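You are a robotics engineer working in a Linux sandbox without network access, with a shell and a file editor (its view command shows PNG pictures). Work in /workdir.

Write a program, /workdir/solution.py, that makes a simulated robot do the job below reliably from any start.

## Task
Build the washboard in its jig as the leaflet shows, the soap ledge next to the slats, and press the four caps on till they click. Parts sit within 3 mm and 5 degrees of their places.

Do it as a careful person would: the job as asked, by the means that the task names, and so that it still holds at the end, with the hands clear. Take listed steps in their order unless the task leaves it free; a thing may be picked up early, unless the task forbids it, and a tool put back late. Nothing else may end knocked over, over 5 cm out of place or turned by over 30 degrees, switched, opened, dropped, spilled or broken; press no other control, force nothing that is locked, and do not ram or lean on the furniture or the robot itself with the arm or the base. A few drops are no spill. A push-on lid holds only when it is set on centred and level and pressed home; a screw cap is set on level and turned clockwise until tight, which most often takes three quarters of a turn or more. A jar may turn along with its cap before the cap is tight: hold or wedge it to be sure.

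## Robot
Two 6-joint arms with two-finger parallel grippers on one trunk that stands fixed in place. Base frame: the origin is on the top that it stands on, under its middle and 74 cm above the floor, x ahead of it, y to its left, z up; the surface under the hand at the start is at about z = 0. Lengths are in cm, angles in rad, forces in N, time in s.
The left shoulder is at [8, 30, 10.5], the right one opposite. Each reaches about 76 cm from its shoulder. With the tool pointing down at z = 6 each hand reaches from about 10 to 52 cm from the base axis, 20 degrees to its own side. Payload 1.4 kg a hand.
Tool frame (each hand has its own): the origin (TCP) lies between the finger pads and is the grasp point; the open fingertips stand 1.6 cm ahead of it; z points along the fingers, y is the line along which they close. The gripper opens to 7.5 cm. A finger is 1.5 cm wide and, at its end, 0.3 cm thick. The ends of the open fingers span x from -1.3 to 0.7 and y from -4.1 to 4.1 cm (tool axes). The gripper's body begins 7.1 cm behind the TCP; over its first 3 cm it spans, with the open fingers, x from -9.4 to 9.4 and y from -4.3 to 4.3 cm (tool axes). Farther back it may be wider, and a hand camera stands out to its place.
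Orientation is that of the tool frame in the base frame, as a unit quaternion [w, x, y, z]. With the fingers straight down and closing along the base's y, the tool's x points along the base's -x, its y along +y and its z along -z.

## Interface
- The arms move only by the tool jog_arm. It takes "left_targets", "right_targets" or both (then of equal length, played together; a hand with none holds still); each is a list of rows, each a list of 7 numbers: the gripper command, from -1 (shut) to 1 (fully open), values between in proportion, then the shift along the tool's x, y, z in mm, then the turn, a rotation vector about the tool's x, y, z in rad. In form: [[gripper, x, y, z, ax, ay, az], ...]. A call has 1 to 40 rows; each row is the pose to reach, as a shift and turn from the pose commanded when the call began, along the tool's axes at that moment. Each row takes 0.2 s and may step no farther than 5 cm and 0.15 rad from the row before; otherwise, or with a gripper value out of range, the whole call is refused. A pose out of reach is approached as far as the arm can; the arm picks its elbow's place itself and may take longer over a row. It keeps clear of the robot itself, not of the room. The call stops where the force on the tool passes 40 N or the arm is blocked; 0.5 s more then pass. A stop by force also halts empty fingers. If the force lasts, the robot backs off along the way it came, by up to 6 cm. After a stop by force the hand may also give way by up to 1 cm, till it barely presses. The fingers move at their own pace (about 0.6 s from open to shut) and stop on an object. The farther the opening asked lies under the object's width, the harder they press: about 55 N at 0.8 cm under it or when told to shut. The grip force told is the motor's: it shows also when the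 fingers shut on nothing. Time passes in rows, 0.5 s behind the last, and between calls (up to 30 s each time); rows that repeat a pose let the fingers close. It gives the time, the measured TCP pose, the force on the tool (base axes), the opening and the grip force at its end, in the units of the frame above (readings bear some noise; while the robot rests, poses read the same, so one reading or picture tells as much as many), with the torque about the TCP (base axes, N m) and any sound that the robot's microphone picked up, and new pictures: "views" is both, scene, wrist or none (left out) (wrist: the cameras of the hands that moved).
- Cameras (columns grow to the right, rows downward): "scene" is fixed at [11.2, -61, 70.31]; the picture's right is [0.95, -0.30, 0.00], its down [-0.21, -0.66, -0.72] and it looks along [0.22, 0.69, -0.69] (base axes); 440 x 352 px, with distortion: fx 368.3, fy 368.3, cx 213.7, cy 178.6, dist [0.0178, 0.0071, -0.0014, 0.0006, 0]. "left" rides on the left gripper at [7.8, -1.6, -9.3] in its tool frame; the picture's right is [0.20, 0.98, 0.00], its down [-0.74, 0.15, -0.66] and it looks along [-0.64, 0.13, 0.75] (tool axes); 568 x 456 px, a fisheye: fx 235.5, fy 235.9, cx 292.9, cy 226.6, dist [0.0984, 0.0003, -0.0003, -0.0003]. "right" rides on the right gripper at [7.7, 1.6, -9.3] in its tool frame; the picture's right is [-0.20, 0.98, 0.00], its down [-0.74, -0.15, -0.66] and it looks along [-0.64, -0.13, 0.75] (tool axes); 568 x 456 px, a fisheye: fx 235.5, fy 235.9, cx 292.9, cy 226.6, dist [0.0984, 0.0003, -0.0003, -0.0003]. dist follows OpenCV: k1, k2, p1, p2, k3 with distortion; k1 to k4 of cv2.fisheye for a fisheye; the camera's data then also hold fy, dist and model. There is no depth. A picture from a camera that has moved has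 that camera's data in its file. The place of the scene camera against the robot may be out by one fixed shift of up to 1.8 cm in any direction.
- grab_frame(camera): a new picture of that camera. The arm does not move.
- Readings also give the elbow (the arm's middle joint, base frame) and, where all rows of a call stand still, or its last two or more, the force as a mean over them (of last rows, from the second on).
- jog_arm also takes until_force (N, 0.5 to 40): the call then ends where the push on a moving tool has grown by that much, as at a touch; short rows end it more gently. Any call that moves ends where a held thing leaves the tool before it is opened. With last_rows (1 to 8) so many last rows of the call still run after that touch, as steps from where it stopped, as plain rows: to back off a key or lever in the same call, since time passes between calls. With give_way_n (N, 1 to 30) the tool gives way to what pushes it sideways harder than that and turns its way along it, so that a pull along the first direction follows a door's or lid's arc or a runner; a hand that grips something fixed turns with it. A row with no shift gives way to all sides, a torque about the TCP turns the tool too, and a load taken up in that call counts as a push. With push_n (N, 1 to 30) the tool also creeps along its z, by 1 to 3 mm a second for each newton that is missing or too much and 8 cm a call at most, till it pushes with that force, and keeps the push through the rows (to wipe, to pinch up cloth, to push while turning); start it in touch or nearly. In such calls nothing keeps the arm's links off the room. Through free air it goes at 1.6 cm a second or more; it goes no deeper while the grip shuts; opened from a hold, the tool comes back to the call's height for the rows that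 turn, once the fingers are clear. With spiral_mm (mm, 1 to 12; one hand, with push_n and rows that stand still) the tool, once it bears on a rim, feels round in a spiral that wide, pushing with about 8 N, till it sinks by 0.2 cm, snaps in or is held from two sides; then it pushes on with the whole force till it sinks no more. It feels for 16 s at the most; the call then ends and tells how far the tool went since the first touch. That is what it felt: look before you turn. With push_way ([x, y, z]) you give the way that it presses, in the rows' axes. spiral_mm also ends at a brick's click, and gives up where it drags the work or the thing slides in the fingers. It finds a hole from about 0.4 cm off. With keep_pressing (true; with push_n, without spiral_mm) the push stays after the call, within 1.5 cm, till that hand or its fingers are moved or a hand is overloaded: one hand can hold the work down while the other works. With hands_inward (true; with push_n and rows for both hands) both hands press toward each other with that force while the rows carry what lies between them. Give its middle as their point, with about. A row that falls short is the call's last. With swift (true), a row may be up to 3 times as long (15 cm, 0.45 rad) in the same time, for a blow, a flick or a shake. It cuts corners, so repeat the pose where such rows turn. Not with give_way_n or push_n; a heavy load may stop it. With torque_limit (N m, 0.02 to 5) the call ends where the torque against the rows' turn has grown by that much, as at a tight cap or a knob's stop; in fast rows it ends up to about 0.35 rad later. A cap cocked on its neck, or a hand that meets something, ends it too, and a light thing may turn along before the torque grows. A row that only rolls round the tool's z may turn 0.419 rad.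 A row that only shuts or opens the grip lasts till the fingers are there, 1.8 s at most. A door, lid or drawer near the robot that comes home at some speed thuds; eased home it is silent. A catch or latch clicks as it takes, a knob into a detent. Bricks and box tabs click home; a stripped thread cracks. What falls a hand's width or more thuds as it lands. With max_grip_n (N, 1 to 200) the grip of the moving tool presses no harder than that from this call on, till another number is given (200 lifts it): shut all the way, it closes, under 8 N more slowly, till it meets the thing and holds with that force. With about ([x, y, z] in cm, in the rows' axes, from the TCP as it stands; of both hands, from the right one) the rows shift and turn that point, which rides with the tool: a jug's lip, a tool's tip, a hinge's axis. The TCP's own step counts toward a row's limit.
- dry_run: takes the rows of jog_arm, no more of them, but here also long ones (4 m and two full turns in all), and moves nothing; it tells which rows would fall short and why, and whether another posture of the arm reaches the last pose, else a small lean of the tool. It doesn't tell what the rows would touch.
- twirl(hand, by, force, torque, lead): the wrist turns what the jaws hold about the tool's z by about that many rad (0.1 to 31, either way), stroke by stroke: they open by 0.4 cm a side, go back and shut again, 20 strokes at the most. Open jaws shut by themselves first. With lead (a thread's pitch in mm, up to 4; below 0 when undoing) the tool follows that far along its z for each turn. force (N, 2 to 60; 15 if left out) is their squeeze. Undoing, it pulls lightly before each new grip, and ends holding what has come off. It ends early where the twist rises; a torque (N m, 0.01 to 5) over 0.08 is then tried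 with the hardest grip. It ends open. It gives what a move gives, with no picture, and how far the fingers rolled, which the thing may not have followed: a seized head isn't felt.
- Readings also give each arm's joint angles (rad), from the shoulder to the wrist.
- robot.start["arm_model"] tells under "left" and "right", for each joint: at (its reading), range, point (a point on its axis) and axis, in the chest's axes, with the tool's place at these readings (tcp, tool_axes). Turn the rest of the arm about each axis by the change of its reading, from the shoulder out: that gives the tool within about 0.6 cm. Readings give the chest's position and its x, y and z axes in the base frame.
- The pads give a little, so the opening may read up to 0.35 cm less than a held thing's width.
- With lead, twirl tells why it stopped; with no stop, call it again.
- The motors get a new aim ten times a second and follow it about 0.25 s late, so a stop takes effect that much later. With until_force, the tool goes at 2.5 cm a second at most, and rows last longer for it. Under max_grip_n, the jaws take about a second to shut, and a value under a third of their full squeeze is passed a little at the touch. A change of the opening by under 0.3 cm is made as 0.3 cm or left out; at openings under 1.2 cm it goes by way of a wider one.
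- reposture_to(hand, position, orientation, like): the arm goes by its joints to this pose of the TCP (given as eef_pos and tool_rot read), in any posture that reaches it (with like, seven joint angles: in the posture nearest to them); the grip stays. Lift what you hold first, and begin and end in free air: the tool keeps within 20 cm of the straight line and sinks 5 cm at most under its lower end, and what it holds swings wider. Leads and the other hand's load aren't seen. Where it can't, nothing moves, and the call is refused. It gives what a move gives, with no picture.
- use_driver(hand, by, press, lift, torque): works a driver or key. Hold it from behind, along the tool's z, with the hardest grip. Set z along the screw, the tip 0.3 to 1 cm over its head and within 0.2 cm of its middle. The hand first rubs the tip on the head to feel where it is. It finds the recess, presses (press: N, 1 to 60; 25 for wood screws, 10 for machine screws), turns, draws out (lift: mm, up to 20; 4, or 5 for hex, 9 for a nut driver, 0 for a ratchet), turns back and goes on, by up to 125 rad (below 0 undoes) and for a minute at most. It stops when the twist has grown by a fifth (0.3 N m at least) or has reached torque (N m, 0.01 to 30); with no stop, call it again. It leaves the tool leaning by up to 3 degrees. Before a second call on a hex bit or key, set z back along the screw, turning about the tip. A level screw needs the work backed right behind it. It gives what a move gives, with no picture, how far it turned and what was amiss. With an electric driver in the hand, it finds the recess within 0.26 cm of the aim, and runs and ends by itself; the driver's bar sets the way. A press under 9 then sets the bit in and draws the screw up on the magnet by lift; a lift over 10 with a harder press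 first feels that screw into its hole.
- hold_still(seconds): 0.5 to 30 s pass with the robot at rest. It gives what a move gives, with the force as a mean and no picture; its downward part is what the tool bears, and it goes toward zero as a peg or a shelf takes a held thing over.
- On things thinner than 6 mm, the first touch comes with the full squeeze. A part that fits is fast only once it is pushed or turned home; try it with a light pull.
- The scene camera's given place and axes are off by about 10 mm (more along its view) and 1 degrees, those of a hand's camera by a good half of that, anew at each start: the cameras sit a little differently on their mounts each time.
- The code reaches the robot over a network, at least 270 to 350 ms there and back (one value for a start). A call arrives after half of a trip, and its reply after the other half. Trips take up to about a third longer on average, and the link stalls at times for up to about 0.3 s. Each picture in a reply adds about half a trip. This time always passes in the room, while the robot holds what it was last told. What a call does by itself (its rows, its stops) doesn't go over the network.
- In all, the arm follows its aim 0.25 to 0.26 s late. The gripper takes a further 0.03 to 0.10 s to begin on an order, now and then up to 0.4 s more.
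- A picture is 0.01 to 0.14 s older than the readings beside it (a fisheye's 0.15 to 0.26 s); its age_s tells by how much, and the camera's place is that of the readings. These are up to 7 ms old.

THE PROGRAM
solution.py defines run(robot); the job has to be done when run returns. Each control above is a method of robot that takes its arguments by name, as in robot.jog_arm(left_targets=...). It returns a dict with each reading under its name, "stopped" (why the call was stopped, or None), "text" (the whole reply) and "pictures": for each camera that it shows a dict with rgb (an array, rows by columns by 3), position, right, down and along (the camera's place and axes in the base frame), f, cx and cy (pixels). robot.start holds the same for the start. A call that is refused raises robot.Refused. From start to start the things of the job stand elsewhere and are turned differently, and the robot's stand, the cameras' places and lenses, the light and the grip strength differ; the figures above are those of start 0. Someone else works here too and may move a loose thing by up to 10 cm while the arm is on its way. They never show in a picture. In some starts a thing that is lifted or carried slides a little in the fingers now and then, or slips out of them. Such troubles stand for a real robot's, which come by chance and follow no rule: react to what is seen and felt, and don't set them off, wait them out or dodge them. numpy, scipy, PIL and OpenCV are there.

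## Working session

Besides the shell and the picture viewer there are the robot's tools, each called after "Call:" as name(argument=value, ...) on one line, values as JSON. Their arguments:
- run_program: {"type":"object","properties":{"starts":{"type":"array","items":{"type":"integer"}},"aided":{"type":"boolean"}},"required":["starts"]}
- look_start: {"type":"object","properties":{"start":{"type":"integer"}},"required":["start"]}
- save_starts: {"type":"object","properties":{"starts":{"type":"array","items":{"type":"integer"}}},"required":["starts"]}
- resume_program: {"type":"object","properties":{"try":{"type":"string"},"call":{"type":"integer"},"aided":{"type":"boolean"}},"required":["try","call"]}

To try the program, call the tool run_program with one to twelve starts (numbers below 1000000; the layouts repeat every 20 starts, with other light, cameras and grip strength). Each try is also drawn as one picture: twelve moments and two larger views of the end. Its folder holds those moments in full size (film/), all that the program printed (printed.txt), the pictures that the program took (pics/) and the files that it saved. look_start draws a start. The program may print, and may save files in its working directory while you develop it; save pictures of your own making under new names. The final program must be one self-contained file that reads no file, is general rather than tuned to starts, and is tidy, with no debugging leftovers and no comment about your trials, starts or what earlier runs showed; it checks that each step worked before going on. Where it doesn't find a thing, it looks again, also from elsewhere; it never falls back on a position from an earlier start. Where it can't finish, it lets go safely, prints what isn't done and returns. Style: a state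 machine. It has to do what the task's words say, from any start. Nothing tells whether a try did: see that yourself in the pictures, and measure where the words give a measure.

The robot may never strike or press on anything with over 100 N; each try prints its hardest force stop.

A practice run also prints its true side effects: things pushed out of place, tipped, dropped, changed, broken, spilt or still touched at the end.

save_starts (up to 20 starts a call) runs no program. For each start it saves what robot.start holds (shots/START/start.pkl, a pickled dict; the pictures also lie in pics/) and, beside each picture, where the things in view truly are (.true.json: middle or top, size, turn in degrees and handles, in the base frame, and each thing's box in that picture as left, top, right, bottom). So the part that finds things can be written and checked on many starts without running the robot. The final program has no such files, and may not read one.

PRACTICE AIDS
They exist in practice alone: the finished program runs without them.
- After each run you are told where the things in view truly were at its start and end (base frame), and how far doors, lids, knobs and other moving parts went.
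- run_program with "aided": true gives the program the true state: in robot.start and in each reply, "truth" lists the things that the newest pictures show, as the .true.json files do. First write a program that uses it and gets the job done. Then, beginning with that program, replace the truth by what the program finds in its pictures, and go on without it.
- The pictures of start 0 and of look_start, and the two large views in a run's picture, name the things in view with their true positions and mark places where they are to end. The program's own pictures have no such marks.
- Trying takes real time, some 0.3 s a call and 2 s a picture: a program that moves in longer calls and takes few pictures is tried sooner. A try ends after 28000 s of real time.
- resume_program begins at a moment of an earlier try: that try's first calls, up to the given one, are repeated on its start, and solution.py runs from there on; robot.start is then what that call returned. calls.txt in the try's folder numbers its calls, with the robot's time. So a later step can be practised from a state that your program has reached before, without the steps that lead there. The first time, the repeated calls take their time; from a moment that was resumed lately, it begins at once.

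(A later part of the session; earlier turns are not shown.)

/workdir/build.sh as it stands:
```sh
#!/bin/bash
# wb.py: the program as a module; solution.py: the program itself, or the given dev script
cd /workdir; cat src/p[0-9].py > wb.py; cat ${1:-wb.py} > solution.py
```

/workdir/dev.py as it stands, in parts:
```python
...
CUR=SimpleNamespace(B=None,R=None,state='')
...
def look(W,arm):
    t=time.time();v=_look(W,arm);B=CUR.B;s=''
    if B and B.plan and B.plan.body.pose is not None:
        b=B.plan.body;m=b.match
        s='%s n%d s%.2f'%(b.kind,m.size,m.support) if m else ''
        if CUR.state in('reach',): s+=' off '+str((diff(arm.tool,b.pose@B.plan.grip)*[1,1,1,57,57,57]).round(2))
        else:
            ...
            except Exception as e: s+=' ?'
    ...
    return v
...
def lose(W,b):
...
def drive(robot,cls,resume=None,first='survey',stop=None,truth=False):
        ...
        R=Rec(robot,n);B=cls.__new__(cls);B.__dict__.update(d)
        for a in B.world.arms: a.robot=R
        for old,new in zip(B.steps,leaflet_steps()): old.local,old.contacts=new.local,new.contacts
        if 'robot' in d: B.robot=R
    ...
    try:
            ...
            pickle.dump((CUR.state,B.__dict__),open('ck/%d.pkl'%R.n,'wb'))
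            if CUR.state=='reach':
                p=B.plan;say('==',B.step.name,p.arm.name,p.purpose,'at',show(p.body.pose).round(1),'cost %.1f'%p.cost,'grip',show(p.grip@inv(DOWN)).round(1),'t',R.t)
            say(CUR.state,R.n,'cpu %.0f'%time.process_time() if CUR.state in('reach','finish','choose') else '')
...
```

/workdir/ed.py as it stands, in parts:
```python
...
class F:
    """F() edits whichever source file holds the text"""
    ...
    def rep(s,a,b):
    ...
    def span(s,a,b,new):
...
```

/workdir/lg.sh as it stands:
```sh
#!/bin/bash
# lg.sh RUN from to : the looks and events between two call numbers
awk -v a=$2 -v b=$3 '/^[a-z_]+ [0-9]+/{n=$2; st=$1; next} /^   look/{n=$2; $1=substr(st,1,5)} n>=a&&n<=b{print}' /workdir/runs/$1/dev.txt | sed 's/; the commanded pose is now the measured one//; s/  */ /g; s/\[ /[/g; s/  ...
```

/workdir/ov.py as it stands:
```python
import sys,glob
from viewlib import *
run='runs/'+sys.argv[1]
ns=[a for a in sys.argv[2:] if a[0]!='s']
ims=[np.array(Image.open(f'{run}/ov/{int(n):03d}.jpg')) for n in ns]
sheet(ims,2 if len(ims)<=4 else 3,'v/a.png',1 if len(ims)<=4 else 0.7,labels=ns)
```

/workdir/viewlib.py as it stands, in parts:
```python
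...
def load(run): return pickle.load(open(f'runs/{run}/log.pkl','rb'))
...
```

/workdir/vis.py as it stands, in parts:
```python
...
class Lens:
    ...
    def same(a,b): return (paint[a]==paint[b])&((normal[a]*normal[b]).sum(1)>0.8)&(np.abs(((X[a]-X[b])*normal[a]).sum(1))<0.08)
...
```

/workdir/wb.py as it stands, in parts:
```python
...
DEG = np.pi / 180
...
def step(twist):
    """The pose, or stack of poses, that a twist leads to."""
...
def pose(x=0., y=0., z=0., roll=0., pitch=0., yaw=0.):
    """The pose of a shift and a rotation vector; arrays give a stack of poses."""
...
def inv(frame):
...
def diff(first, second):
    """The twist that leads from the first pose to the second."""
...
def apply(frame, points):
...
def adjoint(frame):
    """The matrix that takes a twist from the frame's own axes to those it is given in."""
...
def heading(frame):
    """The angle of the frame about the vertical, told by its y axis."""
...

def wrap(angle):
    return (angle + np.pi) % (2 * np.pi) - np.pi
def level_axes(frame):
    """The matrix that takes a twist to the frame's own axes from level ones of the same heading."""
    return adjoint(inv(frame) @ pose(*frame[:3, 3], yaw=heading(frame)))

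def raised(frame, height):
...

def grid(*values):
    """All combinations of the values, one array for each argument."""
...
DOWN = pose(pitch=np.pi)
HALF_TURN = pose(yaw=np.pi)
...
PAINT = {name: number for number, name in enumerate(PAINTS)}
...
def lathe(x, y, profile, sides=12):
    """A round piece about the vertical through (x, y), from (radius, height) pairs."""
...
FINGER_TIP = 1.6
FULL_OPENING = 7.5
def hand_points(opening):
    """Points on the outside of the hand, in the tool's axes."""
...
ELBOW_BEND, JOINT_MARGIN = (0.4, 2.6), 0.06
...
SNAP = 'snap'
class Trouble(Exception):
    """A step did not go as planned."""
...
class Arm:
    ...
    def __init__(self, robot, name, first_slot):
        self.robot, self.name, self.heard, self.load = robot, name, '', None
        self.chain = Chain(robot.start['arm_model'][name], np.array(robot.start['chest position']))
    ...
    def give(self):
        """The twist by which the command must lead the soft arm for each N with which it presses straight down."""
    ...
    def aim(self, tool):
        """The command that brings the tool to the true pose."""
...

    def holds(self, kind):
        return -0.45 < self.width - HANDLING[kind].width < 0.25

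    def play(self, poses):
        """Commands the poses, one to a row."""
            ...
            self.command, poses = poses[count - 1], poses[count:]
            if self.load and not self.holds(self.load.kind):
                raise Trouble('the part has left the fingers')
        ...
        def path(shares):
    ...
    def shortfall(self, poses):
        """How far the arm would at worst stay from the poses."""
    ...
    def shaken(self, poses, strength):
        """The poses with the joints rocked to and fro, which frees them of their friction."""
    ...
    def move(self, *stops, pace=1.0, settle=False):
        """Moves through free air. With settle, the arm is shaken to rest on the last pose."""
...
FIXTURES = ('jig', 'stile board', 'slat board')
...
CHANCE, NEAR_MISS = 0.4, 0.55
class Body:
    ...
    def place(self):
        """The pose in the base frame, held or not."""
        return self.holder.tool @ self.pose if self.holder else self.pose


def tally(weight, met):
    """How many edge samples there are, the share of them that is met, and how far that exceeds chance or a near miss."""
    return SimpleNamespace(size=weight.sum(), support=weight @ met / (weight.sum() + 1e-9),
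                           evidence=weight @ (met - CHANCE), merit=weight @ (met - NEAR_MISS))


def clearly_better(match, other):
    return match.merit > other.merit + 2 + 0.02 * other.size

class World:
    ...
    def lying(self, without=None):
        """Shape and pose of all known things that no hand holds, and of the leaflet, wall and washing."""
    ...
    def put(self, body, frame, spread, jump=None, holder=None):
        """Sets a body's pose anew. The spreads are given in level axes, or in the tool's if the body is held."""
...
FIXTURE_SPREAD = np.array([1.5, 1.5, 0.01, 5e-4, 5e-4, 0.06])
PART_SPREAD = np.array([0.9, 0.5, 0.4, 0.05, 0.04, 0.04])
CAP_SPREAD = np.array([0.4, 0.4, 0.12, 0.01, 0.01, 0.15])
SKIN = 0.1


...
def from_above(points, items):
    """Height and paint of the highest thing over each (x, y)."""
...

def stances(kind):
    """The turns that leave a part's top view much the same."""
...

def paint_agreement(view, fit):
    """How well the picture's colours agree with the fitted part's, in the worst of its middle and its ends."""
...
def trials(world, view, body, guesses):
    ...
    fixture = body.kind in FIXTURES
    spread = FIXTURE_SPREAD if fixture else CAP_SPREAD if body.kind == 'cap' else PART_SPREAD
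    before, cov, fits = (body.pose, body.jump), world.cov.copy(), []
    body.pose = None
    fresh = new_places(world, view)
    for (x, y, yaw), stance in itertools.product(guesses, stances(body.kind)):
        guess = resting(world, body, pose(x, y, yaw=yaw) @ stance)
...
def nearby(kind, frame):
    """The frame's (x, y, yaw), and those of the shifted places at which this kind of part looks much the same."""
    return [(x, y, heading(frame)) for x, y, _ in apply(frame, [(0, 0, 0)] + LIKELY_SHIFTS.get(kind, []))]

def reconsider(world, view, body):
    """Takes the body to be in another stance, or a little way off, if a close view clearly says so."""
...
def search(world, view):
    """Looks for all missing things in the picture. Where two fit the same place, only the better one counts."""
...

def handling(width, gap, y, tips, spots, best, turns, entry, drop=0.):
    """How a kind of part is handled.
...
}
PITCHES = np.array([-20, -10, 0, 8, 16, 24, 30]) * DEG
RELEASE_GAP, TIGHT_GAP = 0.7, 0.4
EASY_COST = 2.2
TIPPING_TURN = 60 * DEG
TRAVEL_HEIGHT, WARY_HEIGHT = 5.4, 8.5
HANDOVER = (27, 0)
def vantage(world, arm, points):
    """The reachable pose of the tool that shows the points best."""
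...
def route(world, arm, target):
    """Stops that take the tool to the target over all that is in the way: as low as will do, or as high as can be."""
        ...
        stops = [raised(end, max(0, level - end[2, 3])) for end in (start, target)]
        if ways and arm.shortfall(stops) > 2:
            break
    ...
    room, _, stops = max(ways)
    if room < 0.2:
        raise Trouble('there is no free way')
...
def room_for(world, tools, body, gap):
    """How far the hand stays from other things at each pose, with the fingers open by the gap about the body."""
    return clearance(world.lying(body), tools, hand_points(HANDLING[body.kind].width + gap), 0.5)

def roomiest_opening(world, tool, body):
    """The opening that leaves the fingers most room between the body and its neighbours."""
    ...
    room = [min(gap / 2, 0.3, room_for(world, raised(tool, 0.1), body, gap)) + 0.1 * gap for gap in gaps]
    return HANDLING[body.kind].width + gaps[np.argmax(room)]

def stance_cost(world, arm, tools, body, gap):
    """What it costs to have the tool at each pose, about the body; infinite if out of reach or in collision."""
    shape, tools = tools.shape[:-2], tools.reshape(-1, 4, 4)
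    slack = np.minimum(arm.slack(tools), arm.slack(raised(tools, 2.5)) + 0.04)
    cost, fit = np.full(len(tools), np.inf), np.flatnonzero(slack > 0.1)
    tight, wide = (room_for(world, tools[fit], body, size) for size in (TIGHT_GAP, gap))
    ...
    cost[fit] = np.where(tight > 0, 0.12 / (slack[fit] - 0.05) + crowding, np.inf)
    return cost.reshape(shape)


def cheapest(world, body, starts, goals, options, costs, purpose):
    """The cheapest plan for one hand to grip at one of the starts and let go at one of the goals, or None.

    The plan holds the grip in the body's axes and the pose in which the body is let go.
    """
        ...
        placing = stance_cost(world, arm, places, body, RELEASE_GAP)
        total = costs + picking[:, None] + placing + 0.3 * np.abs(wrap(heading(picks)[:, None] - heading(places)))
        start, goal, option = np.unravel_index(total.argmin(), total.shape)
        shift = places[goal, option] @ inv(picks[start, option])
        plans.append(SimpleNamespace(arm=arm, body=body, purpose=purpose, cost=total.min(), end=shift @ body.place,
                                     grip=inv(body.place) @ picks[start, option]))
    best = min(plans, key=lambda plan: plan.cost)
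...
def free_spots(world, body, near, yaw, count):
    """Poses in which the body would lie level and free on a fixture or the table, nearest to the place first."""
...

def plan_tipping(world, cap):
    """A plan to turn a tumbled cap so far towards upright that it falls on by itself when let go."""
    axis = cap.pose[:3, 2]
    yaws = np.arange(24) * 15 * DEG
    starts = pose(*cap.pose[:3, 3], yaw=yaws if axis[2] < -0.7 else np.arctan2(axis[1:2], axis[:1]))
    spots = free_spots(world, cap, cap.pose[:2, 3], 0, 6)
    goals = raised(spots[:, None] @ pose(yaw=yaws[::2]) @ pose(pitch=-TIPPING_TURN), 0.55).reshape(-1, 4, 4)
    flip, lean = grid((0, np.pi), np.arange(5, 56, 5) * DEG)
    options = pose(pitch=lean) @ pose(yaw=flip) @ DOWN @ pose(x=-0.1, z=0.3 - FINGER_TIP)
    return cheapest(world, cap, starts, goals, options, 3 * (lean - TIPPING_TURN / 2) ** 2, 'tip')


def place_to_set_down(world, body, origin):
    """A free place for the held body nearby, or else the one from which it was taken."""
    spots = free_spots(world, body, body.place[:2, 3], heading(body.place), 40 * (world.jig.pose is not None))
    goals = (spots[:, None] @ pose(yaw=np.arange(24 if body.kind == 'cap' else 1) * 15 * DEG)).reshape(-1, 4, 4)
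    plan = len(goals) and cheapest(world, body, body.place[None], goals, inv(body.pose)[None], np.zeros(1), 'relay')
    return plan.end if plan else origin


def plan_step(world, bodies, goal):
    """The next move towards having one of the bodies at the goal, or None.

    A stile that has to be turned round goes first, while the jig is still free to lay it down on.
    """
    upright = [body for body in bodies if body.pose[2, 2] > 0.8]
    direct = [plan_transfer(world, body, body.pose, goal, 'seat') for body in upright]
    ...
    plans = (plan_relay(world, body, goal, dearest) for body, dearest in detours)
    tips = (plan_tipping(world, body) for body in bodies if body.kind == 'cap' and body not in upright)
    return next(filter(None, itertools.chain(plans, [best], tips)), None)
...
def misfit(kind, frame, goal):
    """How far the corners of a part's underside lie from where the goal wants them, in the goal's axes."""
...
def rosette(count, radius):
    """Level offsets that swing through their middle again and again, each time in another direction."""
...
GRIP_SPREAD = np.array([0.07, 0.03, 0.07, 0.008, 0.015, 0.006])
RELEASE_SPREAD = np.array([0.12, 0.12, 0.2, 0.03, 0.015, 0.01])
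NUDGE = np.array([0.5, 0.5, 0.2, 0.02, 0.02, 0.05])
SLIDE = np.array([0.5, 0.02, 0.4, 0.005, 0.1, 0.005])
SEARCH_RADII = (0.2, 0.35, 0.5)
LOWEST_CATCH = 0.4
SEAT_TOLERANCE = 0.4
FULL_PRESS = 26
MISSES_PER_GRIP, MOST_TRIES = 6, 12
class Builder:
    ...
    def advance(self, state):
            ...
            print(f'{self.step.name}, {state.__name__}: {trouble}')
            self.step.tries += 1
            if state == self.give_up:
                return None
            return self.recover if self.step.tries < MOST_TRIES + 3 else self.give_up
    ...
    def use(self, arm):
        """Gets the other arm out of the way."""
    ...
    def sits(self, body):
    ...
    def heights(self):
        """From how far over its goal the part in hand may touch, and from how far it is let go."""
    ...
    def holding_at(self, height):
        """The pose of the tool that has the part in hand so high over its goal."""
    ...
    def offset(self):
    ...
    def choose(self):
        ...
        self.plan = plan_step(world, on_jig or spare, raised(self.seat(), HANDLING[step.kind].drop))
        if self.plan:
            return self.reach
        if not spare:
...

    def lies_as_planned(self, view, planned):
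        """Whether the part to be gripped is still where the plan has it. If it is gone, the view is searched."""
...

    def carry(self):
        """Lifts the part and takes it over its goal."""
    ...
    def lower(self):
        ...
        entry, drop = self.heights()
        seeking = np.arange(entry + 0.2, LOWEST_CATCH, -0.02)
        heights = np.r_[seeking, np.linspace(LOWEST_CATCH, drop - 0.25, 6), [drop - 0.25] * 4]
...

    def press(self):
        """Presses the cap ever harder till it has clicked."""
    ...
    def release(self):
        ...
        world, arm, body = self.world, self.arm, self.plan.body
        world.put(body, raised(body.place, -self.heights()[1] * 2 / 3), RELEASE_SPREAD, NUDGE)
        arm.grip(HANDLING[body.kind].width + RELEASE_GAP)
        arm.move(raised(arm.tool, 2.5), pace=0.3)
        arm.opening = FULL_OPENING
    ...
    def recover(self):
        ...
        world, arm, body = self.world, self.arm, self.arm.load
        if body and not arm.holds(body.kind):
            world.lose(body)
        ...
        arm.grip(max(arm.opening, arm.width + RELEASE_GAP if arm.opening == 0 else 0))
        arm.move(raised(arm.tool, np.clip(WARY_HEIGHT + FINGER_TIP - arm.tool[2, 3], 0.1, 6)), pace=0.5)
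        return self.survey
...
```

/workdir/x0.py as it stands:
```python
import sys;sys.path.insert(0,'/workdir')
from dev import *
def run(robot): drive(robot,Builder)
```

View /workdir/v/a.png

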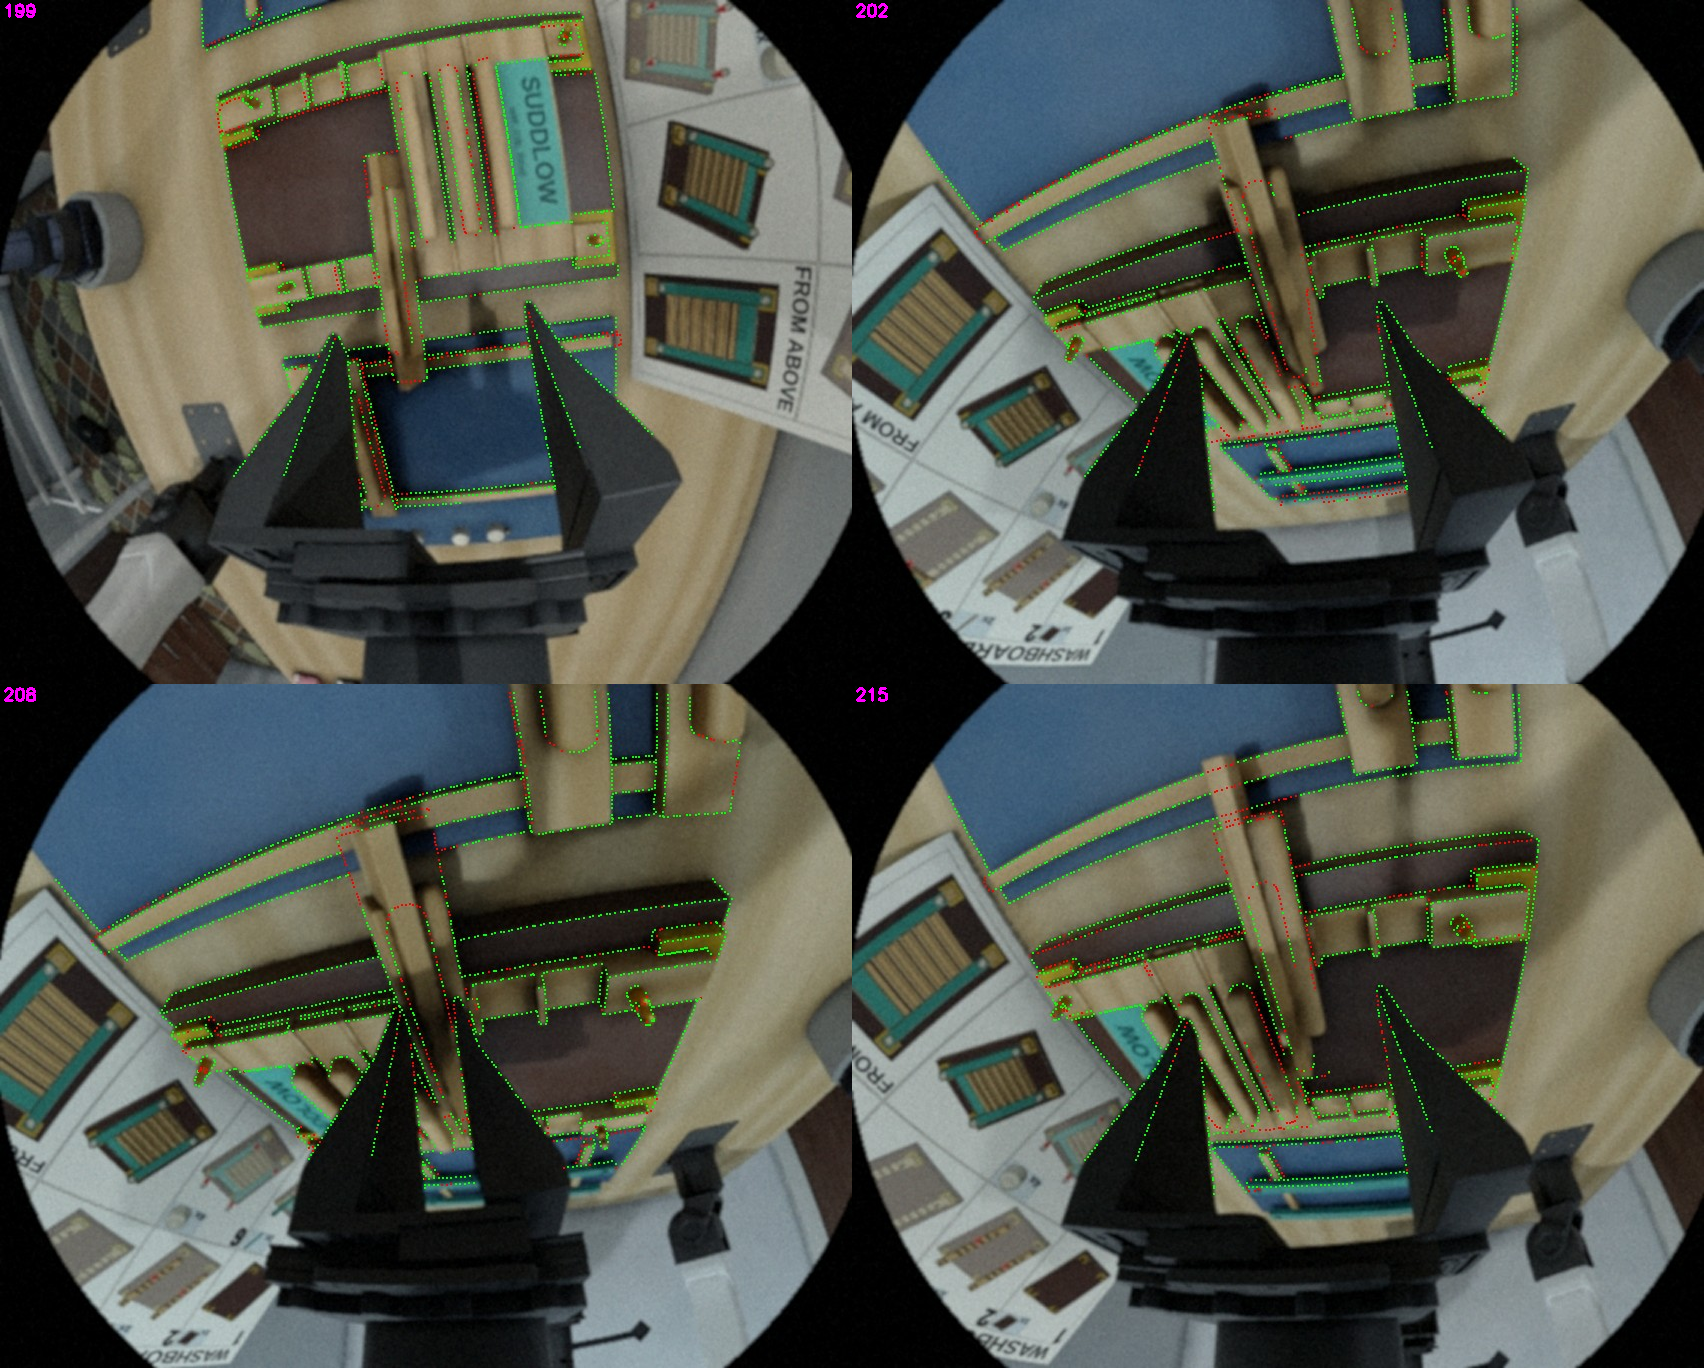

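```bash
cd /workdir && cp -r src src_v2 && python - <<'E'
from ed import F
f=F()
# poses
f.rep('''def wrap(angle):''','''def course(frame):
    """The angle of the frame about the vertical, told by its x axis, so that it holds for a rolled part."""
    return np.arctan2(frame[1, 0], frame[0, 0])


def wrap(angle):''')
f.rep('''level ones of the same heading."""
    return adjoint(inv(frame) @ pose(*frame[:3, 3], yaw=heading(frame)))''','''level ones of the same course."""
    return adjoint(inv(frame) @ pose(*frame[:3, 3], yaw=course(frame)))''')
f.rep('''def grid(*values):''','''def drawn_up(tool, distance):
    """The tool's pose when it is drawn up in the plane of its pads."""
    way = np.eye(3)[2] - tool[2, 1] * tool[:3, 1]
    return pose(*distance * way / np.linalg.norm(way)) @ tool


def grid(*values):''')
# arm
f.rep("self.robot, self.name, self.heard, self.load = robot, name, '', None","self.robot, self.name, self.heard, self.load, self.mishaps = robot, name, '', None, []")
f.rep('''    def holds(self, kind):
        return -0.45 < self.width - HANDLING[kind].width < 0.25''','''    def holds(self, body):
        return -0.4 < self.width - body.width < 0.25''')
f.rep("not self.holds(self.load.kind)","not self.holds(self.load)")
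f.rep('''        return self.holder.tool @ self.pose if self.holder else self.pose
''','''        return self.holder.tool @ self.pose if self.holder else self.pose

    @property
    def tumbled(self):
        return abs(self.pose[1, 2]) > 0.5 if self.holder else self.pose[2, 2] < 0.8

    @property
    def width(self):
        """What the fingers span when they hold it."""
        return HANDLING[self.kind].thickness if self.tumbled else HANDLING[self.kind].width
''')
# search
f.span('def stances(kind):','def paint_agreement','''def stances(body):
    """The turns that leave a part's top view much the same. A long part that was lost may have rolled over."""
    if body.kind == 'cap':
        return [np.eye(4), DOWN, *pose(yaw=np.arange(12) * 30 * DEG) @ pose(pitch=np.pi / 2)]
    ways = [np.eye(4), HALF_TURN] if body.kind in ('stile', 'name board') else [np.eye(4)]
    rolls = [0] if body.last_seen is None or body.kind in FIXTURES else ROLLS
    return [way @ pose(roll=roll) for way in ways for roll in rolls]


def resting(world, body, frame):
    """The pose in which the body would rest on the known things, at the frame's place and turn."""
    def floor_at(points):
        height, paint = from_above(points[:, :2], world.lying(body))
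        return np.where(paint == PAINT['brass'], 0, height) + SKIN

    if body.kind in FIXTURES:
        return frame
    if body.kind == 'cap':
        floor = np.median(floor_at(lathe(*frame[:2, 3], [(0.55, 0)], 5)))
        return raised(frame, floor - apply(frame, body.shape.points)[:, 2].min())
    level = pose(*frame[:2, 3], yaw=course(frame))
    turn = inv(raised(level, frame[2, 3])) @ frame
    points = apply(turn, body.shape.points[::3]) * (0.98, 0.6, 1)
    least = floor_at(apply(level, points)) - points[:, 2]
    height, slope = linprog([1, 0], -np.c_[np.ones(len(points)), points[:, 0]], -least, bounds=(None, None)).x
    return level @ pose(z=height, pitch=-np.arctan(slope)) @ turn


''')
f.rep('''PART_SPREAD = np.array([0.9, 0.5, 0.4, 0.05, 0.04, 0.04])
''','''PART_SPREAD = np.array([0.9, 0.5, 0.4, 0.05, 0.04, 0.04])
FALLEN_SPREAD = np.array([0.9, 0.5, 0.5, 0.2, 0.06, 0.04])
ROLLS = np.array([0, -90, 90, -124, 124]) * DEG
''')
f.rep('''    spread = FIXTURE_SPREAD if fixture else CAP_SPREAD if body.kind == 'cap' else PART_SPREAD
''','''    spread = PART_SPREAD if body.last_seen is None else FALLEN_SPREAD
    spread = FIXTURE_SPREAD if fixture else CAP_SPREAD if body.kind == 'cap' else spread
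''')
f.rep("stances(body.kind))","stances(body))")
f.rep("[(x, y, heading(frame)) for x, y, _ in","[(x, y, course(frame)) for x, y, _ in")
# planning
f.span('def handling(width','PITCHES = ','''def handling(width, gap, y, tips, spots, best, turns, entry, drop, thickness, tabs):
    """How a kind of part is handled.

    The fingers span the width and come down about y with the gap to spare. Their tips end at one of the heights,
    preferably the first, and at one of the spots along the part, preferably near best. The part fits its seat in
    so many turns, first meets it from the height entry, and is let go from the height drop. If it has tumbled, it
    is taken by its thickness, at one of the tabs along it.
    """
    return SimpleNamespace(**locals())


HANDLING = {
    'stile': handling(2.4, 1.4, 0, (0.25, 0.9), (-13, -10.6, -6.2, -3.2, -0.2, 2.8, 5.8, 12.8), -5, 1, 0.8, 0,
                      0.65, (8, 9.5)),
    'name board': handling(1.1, 1, -2, (1,), np.arange(-4.5, 4.6, 1.5), -1.5, 1, 0.8, 0, 0.7, (-7.7, 7.7)),
    'slat': handling(1.2, 0.9, 0, (1,), np.arange(-4.5, 4.6, 1.5), -1.5, 2, 0.8, 0, 0.7, (-7.7, 7.7)),
    'strip': handling(2.4, 1.4, 0, (0.25,), np.arange(-10, 12, 3), -4, 2, 1.7, 0.6, 0.85, (-8, -4, 0, 4, 8)),
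    'cap': handling(1.8, 1.4, 0, (-0.4,), (0,), 0, 24, 0.8, 0, 1.8, (0,)),
}
''')
f.rep("TIPPING_TURN = 60 * DEG\n","")
f.rep("hand_points(HANDLING[body.kind].width + gap), 0.5)","hand_points(body.width + gap), 0.5)")
f.rep("    return HANDLING[body.kind].width + gaps[np.argmax(room)]","    return body.width + gaps[np.argmax(room)]")
f.rep('''    return cost.reshape(shape)
''','''    for mishap in arm.mishaps:
        cost += np.exp(-np.square(diff(mishap, tools) * np.repeat([0.3, 5], 3)).sum(1))
    return cost.reshape(shape)
''')
f.rep('''    """What it costs to have the tool at each pose, about the body; infinite if out of reach or in collision."""''','''    """What it costs to have the tool at each pose, about the body; infinite if out of reach or in collision.

    Poses in which the arm has had trouble cost more.
    """''')
f.rep('''        total = costs + picking[:, None] + placing + 0.3 * np.abs(wrap(heading(picks)[:, None] - heading(places)))
''','''        total = costs + picking[:, None] + placing + 0.3 * np.abs(wrap(heading(picks)[:, None] - heading(places)))
        total += 0.01 * np.linalg.norm((goals - body.place)[:, None, :2, 3], axis=2) * (purpose != 'seat')
''')
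f.span('def plan_tipping','def place_to_set_down','''def plan_tipping(world, cap):
    """A plan to turn a tumbled cap so far towards upright that it falls on by itself when let go."""
    axis, yaws = cap.pose[:3, 2], np.arange(24) * 15 * DEG
    ways, turn = (yaws, 88 * DEG) if axis[2] < -0.7 else (np.arctan2(axis[1:2], axis[:1]), 60 * DEG)
    spots = free_spots(world, cap, cap.pose[:2, 3], 0, 6)
    goals = raised(spots[:, None] @ pose(yaw=yaws[::2]) @ pose(pitch=-turn), 0.55).reshape(-1, 4, 4)
    flip, lean = grid((0, np.pi), np.arange(5, 61, 5) * DEG)
    options = pose(pitch=lean) @ pose(yaw=flip) @ DOWN @ pose(x=-0.1, z=0.3 - FINGER_TIP)
    return cheapest(world, cap, pose(*cap.pose[:3, 3], yaw=ways), goals, options, 3 * (lean - turn / 2) ** 2, 'tip')


def plan_rolling(world, body):
    """A plan to take a tumbled long part by its upper edge, and roll it so far that it falls upright when let go."""
    how, shape, side = HANDLING[body.kind], body.shape, np.sign(body.pose[2, 1])
    turn = pose(roll=side * (33 if body.kind == 'slat' else 50) * DEG)
    lift = shape.low[2] - apply(turn, shape.points)[:, 2].min() + 0.2
    goals = raised(free_spots(world, body, body.pose[:2, 3], course(body.pose), 40) @ turn, lift)
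    tab, flip, pitch = grid(how.tabs, (0, np.pi), PITCHES)
    tips = pose(tab, side * (shape.high[1] - 1.1), how.thickness / 2, roll=-side * np.pi / 2) @ pose(yaw=flip)
    options = tips @ pose(pitch=-pitch) @ DOWN @ pose(x=0.2, z=-FINGER_TIP)
    return cheapest(world, body, body.pose[None], goals, options, (pitch / (25 * DEG)) ** 2, 'tip')


''')
f.rep("body.place[:2, 3], heading(body.place), 40","body.place[:2, 3], course(body.place), 40")
f.rep("upright = [body for body in bodies if body.pose[2, 2] > 0.8]","upright = [body for body in bodies if not body.tumbled]")
f.rep("tips = (plan_tipping(world, body) for body in bodies if body.kind == 'cap' and body not in upright)","tips = ((plan_tipping if body.kind == 'cap' else plan_rolling)(world, body) for body in bodies if body.tumbled)")
f.rep("if ways and arm.shortfall(stops) > 2:","if ways and arm.shortfall(stops) > 3:")
f.rep("    if room < 0.2:","    if room < 0.4:")
# machine
f.rep('''            self.step.tries += 1
            if state == self.give_up:''','''            self.step.tries += 1
            self.arm.mishaps.append(self.arm.tool)
            if state == self.give_up:''')
f.rep('''        if self.plan:
            return self.reach''','''        if self.plan:
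            return self.examine''')
f.span('    def lies_as_planned(self','    def carry(self)','''    def lies_as_planned(self, view):
        """Whether the part to be gripped is still where the plan has it. If it is gone, the view is searched."""
        world, body = self.world, self.plan.body
        if body.pose is not None and body.match.support < CHANCE:
            world.lose(body)
        if body.pose is None:
            search(world, view)
            return False
        return np.abs(misfit(body.kind, body.pose, self.plan.origin)).max() < 1

    def examine(self):
        """Looks closely at how the part lies; at a cap from straight above, since only that tells its stance."""
        world, arm, body, grip = self.world, self.plan.arm, self.plan.body, self.plan.grip
        self.use(arm)
        arm.opening = FULL_OPENING
        tool = vantage(world, arm, body.pose[None, :3, 3]) if body.kind == 'cap' else drawn_up(body.pose @ grip, 4)
        arm.move(*route(world, arm, tool))
        body.jump = level_axes(body.pose) * NUDGE
        view = self.look()
        if body.pose is not None:
            reconsider(world, view, body)
        if self.lies_as_planned(view):
            return self.reach
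        self.step.tries += 1
        return self.survey

    def reach(self):
        """Brings the open fingers about the part, looking on the way down."""
        world, arm, body, grip = self.world, self.arm, self.plan.body, self.plan.grip
        if body.kind == 'cap':
            arm.move(*route(world, arm, drawn_up(body.pose @ grip, 4)))
        arm.opening = roomiest_opening(world, body.pose @ grip, body)
        for height in (2, 0, 0):
            arm.move(drawn_up(body.pose @ grip, height), pace=0.3, settle=True)
            if not self.lies_as_planned(self.look()):
                raise Trouble('the part is not where it was')
            miss = np.abs(diff(arm.tool, body.pose @ grip)[:3]).max()
            if miss < 0.12:
                break
        if miss > 0.6:
            raise Trouble('the fingers do not get about the part')
        return self.grip

    def grip(self):
        """Shuts the fingers, which squares the part between them. A cap that is on its stud is never lifted."""
        arm, body = self.arm, self.plan.body
        off = diff(self.plan.grip, inv(body.pose) @ arm.tool) * (1, 0, 1, 0, 1, 0)
        on_stud = body.kind == 'cap' and self.sits(body)
        arm.grip(0)
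        if not arm.holds(body):
            self.world.lose(body)
            raise Trouble('the fingers missed the part')
        arm.heard = ''
        self.world.put(body, inv(self.plan.grip @ step(off)), GRIP_SPREAD, SLIDE, arm)
        return self.press if on_stud else self.carry

''')
f.rep('''cost=total.min(), end=shift @ body.place,
                                     grip=inv(body.place) @ picks[start, option]))''','''cost=total.min(), origin=body.place,
                                     end=shift @ body.place, grip=inv(body.place) @ picks[start, option]))''')
f.rep("The plan holds the grip in the body's axes and the pose in which the body is let go.","The plan holds the grip in the body's axes, and the poses in which the body is taken and let go.")
f.span("        seeking = np.arange(entry + 0.2, LOWEST_CATCH","    def press(self)",'''        seeking = np.arange(entry + 0.2, max(drop - 0.2, 0.05), -0.02)
        shifts = np.outer(np.r_[seeking, np.linspace(seeking[-1], drop - 0.25, 5), [drop - 0.25] * 4], (0, 0, 1))
        if self.plan.purpose == 'seat':
            splay = arm.read[:3, :3] @ arm.give[:3]
            shifts[:len(seeking)] += rosette(len(seeking), SEARCH_RADII[step.misses % len(SEARCH_RADII)])
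            shifts[:len(seeking), :2] += np.outer(np.clip(seeking - entry, -0.6, 0), splay[:2] / splay[2])
        rows = pose(*shifts.T) @ arm.aim(self.holding_at(0))
        arm.play(arm.shaken(rows, np.r_[[0.6] * (len(rows) - 2), 0, 0]))
        self.look()
        if self.plan.purpose != 'seat':
            return self.release
        if self.offset()[:, 2].max() < drop + 0.3 or (step.kind == 'cap' and SNAP in arm.heard):
            return self.press if step.kind == 'cap' else self.release
        step.misses += 1
        if step.misses % MISSES_PER_GRIP == 0:
            raise Trouble('the part does not go in')
        if step.kind == 'cap':
            self.rejudge_depth(self.offset()[:, 2].mean() - entry)
        return self.align

    def rejudge_depth(self, excess):
        """A cap that seems to rest too high on top of its stud is farther from the camera than it seemed."""
        arm, cap = self.arm, self.plan.body
        sight = (cap.pose - arm.eye)[:3, 3]
        if abs(excess) < 0.35:
            cap.pose = pose(*0.8 * excess * sight / max(-arm.tool[2, :3] @ sight, 5)) @ cap.pose

''')
f.rep("LOWEST_CATCH = 0.4\n","")
f.rep('''        world.put(body, raised(body.place, -self.heights()[1] * 2 / 3), RELEASE_SPREAD, NUDGE)
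        arm.grip(HANDLING[body.kind].width + RELEASE_GAP)
        arm.move(raised(arm.tool, 2.5), pace=0.3)''','''        opening = body.width + RELEASE_GAP
        world.put(body, raised(body.place, -self.heights()[1] * 2 / 3), RELEASE_SPREAD, NUDGE)
        arm.grip(opening)
        arm.move(drawn_up(arm.tool, 2.5), pace=0.3)''')
f.rep("if body and not arm.holds(body.kind):","if body and not arm.holds(body):")
f.rep('''        arm.move(raised(arm.tool, np.clip(WARY_HEIGHT''','''        arm.move(drawn_up(arm.tool, np.clip(WARY_HEIGHT''')
f.rep('''            arm.grip(HANDLING[body.kind].width + RELEASE_GAP)
            arm.move(raised(arm.tool, 3), pace=0.3)''','''            arm.grip(arm.width + RELEASE_GAP)
            arm.move(drawn_up(arm.tool, 3), pace=0.3)''')
f.rep('''        opening = body.width + RELEASE_GAP
        world.put(body, raised(body.place, -self.heights()[1] * 2 / 3), RELEASE_SPREAD, NUDGE)
        arm.grip(opening)''','''        world.put(body, raised(body.place, -self.heights()[1] * 2 / 3), RELEASE_SPREAD, NUDGE)
        arm.grip(arm.width + RELEASE_GAP)''')
d=F('dev.py')
d.rep("if CUR.state in('reach',): s+=","if CUR.state in('reach','examine'): s+=")
d.rep("            if CUR.state=='reach':\n","            if CUR.state=='examine':\n")
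d.rep("        for a in B.world.arms: a.robot=R\n","        for a in B.world.arms: a.robot=R;a.__dict__.setdefault('mishaps',[]);a.chain.limits[2]=ELBOW_BEND\n        if B.plan and B.plan.body.pose is not None: B.plan.__dict__.setdefault('origin',B.plan.body.place)\n")
E
./build.sh x0.py; python -c "import wb"; grep -n "KEEL" src/*.py; cat t7.py | sed -n 20,40p; cat lw.py
```

```text
src/p1.py:191:KEEL = 5.9
src/p1.py:211:            (box(both(KEEL), both(1), (-0.5, 0)), 'wood', 0)]
src/p1.py:214:            (box(both(KEEL), both(2.4), (-0.5, 0)), 'wood', 0),
    for k,g in G:
        P=[p for p in(plan_transfer(W,b,J@g) for b in W.of_kind(k) if b not in done and b.pose is not None) if p]
        if P:
            p=min(P,key=lambda p:p.cost);b=p.body;tip=apply(p.grip,[[.1,0,1.6]])[0]
            out.append('%s%+.0f/%.0f(%.1f)'%(p.arm.name[0],tip[0],np.degrees(np.arcsin(p.grip[2,0]))*-1,p.cost))
        else:
            out.append('NONE');b=[b for b in W.of_kind(k) if b not in done][0]
        b.pose=J@g;done.append(b)
    print(s,J[:2,3],' '.join(out),'%.0fs'%(time.time()-t))
"""lowers per grip"""
import sys,glob,re
for d in sorted(glob.glob(f'runs/{sys.argv[1]}*')):
    out=[]
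    for l in open(d+'/dev.txt'):
        if l.startswith('=='):
            m=re.match(r'== (?:the )?(.*) (left|right) (seat|relay|tip) at',l);nm=''.join(w[0] for w in m[1].split()[:-1])+m[1].split()[-1][:4];out.append([nm+('' if m[3]=='seat' else '>'+m[3][0])+m[2][0].upper(),0])
        if l.startswith('lower'): out[-1][1]+=1
    print(d[5:],' '.join(f'{a}:{b}' for a,b in out if b!=1 or '>' in a))
```

```bash
cd /workdir && grep -n -A6 "slat 3, carry" runs/020_start16/dev.txt | cut -c1-100; cat > rs.sh <<'E'
#!/bin/bash
# rs.sh RUN CALL [stop expression in B, st]
cd /workdir; cat > x2.py <<EOF
import sys;sys.path.insert(0,'/workdir')
from dev import *
def run(robot): drive(robot,Builder,resume=('$1',$2),stop=lambda B,st:${3:-False})
EOF
./build.sh x2.py; ls runs/$1/ck/$2.pkl
E
chmod +x rs.sh
```

```text
197:   TROUBLE slat 3, carry: stopped in row 16 (right hand): the held thing left the tool; the comm
198-recover 190 
199-   LOSE slat [ 32.9  -6.8   6.3  -0.3   0.2 -91.1] n155 s0.77
200-survey 192 
201-choose 192 cpu 88
202-find 192 
203-   look 195 r 
```

```bash
cd /workdir && ./rs.sh 020_start16 190 "B.step.name=='slat 4' or CUR.R.n>300"
```

```text
runs/020_start16/ck/190.pkl
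```

Call:
resume_program(try="020_start16", call=190)

```text
start 16: the program ran to its end; ended at 691 s after 51 calls; force stops 0; side effects: none; picture: runs/023_start16/film.png
truly, at the start (base frame, cm): notched stile middle [31.9, 27.2, 3.3], turned -92.0 degrees; cover strip middle [32.1, 32.4, 2.1], turned -92.0 degrees; notched stile middle [28.7, 16.7, 3.3], turned 85.0 degrees; cover strip middle [31.7, 22.0, 2.1], turned -92.0 degrees; ribbed slat middle [21.2, -25.0, 2.4], turned -90.0 degrees; ribbed slat middle [25.6, -25.0, 2.4], turned -90.0 degrees; ribbed slat middle [30.0, -25.0, 2.4], turned -90.0 degrees; ribbed slat middle [34.4, -25.0, 2.4], turned -90.0 degrees; ribbed slat middle [38.8, -25.0, 2.4], turned -90.0 degrees; name board middle [45.1, -25.0, 2.4], turned -90.0 degrees; stud cap middle [22.8, -37.8, 1.6], turned 90.0 degrees; stud cap middle [27.8, -37.8, 1.6], turned 90.0 degrees; stud cap middle [32.8, -37.8, 1.6], turned 90.0 degrees; stud cap middle [36.5, -37.6, 1.6], turned -18.0 degrees; slat board middle [33.8, -28.0, 0.8], turned -90.0 degrees; stile board middle [31.8, 24.6, 0.8], turned -92.0 degrees
truly, at the end (base frame, cm): notched stile middle [33.4, -9.3, 3.5], turned -90.0 degrees; cover strip middle [32.1, 32.4, 2.1], turned -92.0 degrees; notched stile middle [33.5, 5.3, 3.5], turned -90.0 degrees; cover strip middle [31.7, 22.0, 2.1], turned -92.0 degrees; ribbed slat middle [21.2, -25.0, 2.4], turned -90.0 degrees; ribbed slat middle [25.6, -25.0, 2.4], turned -90.0 degrees; ribbed slat middle [34.8, -1.9, 3.4], turned -90.0 degrees; ribbed slat middle [37.8, -2.0, 3.4], turned -90.0 degrees; ribbed slat middle [31.7, -9.9, 3.7], turned -93.0 degrees; name board middle [42.2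, -1.9, 3.4], turned -90.0 degrees; stud cap middle [22.8, -37.8, 1.6], turned 90.0 degrees; stud cap middle [27.8, -37.8, 1.6], turned 90.0 degrees; stud cap middle [32.8, -37.8, 1.6], turned 90.0 degrees; stud cap middle [36.5, -37.6, 1.6], turned -18.0 degrees; slat board middle [33.8, -28.0, 0.8], turned -90.0 degrees; stile board middle [31.8, 24.6, 0.8], turned -92.0 degrees
```

```bash
cd /workdir && W=150 ./lg.sh 023_start16 190 300 | head -50; tail -3 runs/023_start16/dev.txt
```

```text
 LOSE slat [32.9 -6.8 6.3 -.3 .2 -91.1] n155 s.77
find 196 r
 found slat [39.6 -.8 5.1 17.8 .7 -90.8] n92 s.59
== slat 3 right seat at [39.6 -.8 5.1 17.8 .7 -90.8] cost .5 grip [1.6 0. 2.7 -0. -8. 180.] t 560.2
exami 200 r slat n150 s.43 off [.3 .9 3.58 -.25 .16 .03] j216 s.74
== slat 3 right seat at [38.4 -.7 5.2 17.4 .9 -91.1] cost .5 grip [1.6 -0. 2.7 -0. -8. 180.] t 573.8
exami 202 r slat n112 s.50 off [.46 -.37 3.63 -.02 .6 .68] j214 s.72
reach 204 r slat n113 s.53 off [.35 -.42 2.31 -1.12 -1.76 -.12] j221 s.70
reach 206 r slat n102 s.38 off [.06 -.19 -.11 .02 .19 .09] j223 s.67
 LOSE slat [38.8 -.6 5. 15.7 1.5 -90.8] n102 s.38
 TROUBLE slat 3, reach: the part is not where it was
find 212 l
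find 214 l
find 217 l
find 221 r
 found slat [32.3 -10.8 4. -62.3 .4 -94.4] n80 s.73
 TROUBLE slat 3, choose: attempt to get argmin of an empty sequence
Traceback (most recent call last):
 File "/workdir/wb.py", line 1456, in advance
 return state()
 File "/workdir/wb.py", line 1571, in choose
 self.plan = plan_step(world, on_jig or spare, raised(self.seat(), HANDLING[step.kind].drop))
 ~~~~~~~~~^^^^^^^^^^^^^^^^^^^^^^^^^^^^^^^^^^^^^^^^^^^^^^^^^^^^^^^^^^^^^^^^^^^^^^^
 File "/workdir/wb.py", line 1390, in plan_step
 return next(filter(None, itertools.chain(plans, [best], tips)), None)
 File "/workdir/wb.py", line 1389, in <genexpr>
 tips = ((plan_tipping if body.kind == 'cap' else plan_rolling)(world, body) for body in bodies if body.tumbled)
 ~~~~~~~~~~~~~~~~~~~~~~~~~~~~~~~~~~~~~~~~~~~~~~~~~~~~~~^^^^^^^^^^^^^
 File "/workdir/wb.py", line 1365, in plan_rolling
 return cheapest(world, body, body.pose[None], goals, options, (pitch / (25 * DEG)) ** 2, 'tip')
 File "/workdir/wb.py", line 1304, in cheapest
 start, goal, option = np.unravel_index(total.argmin(), total.shape)
 ~~~~~~~~~~~~^^
ValueError: attempt to get argmin of an empty sequence

 TROUBLE slat 3, choose: attempt to get argmin of an empty sequence
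Traceback (most recent call last):
 File "/workdir/wb.py", line 1456, in advance
 return state()
 File "/workdir/wb.py", line 1571, in choose
 self.plan = plan_step(world, on_jig or spare, raised(self.seat(), HANDLING[step.kind].drop))
 ~~~~~~~~~^^^^^^^^^^^^^^^^^^^^^^^^^^^^^^^^^^^^^^^^^^^^^^^^^^^^^^^^^^^^^^^^^^^^^^^
 File "/workdir/wb.py", line 1390, in plan_step
 return next(filter(None, itertools.chain(plans, [best], tips)), None)
 File "/workdir/wb.py", line 1389, in <genexpr>
 tips = ((plan_tipping if body.kind == 'cap' else plan_rolling)(world, body) for body in bodies if body.tumbled)
 ~~~~~~~~~~~~~~~~~~~~~~~~~~~~~~~~~~~~~~~~~~~~~~~~~~~~~~^^^^^^^^^^^^^
 File "/workdir/wb.py", line 1365, in plan_rolling
 return cheapest(world, body, body.pose[None], goals, options, (pitch / (25 * DEG)) ** 2, 'tip')
 File "/workdir/wb.py", line 1304, in cheapest
choose 239 cpu 39
give_up 239 
   TROUBLE Not done: slat 3, slat 4, slat 5, the right strip, the left strip, the far left cap, the near left cap, the far right cap, the near right cap
```

```bash
cd /workdir && python ov.py 023_start16 196 206 214 221
```

```text
(no output)
```

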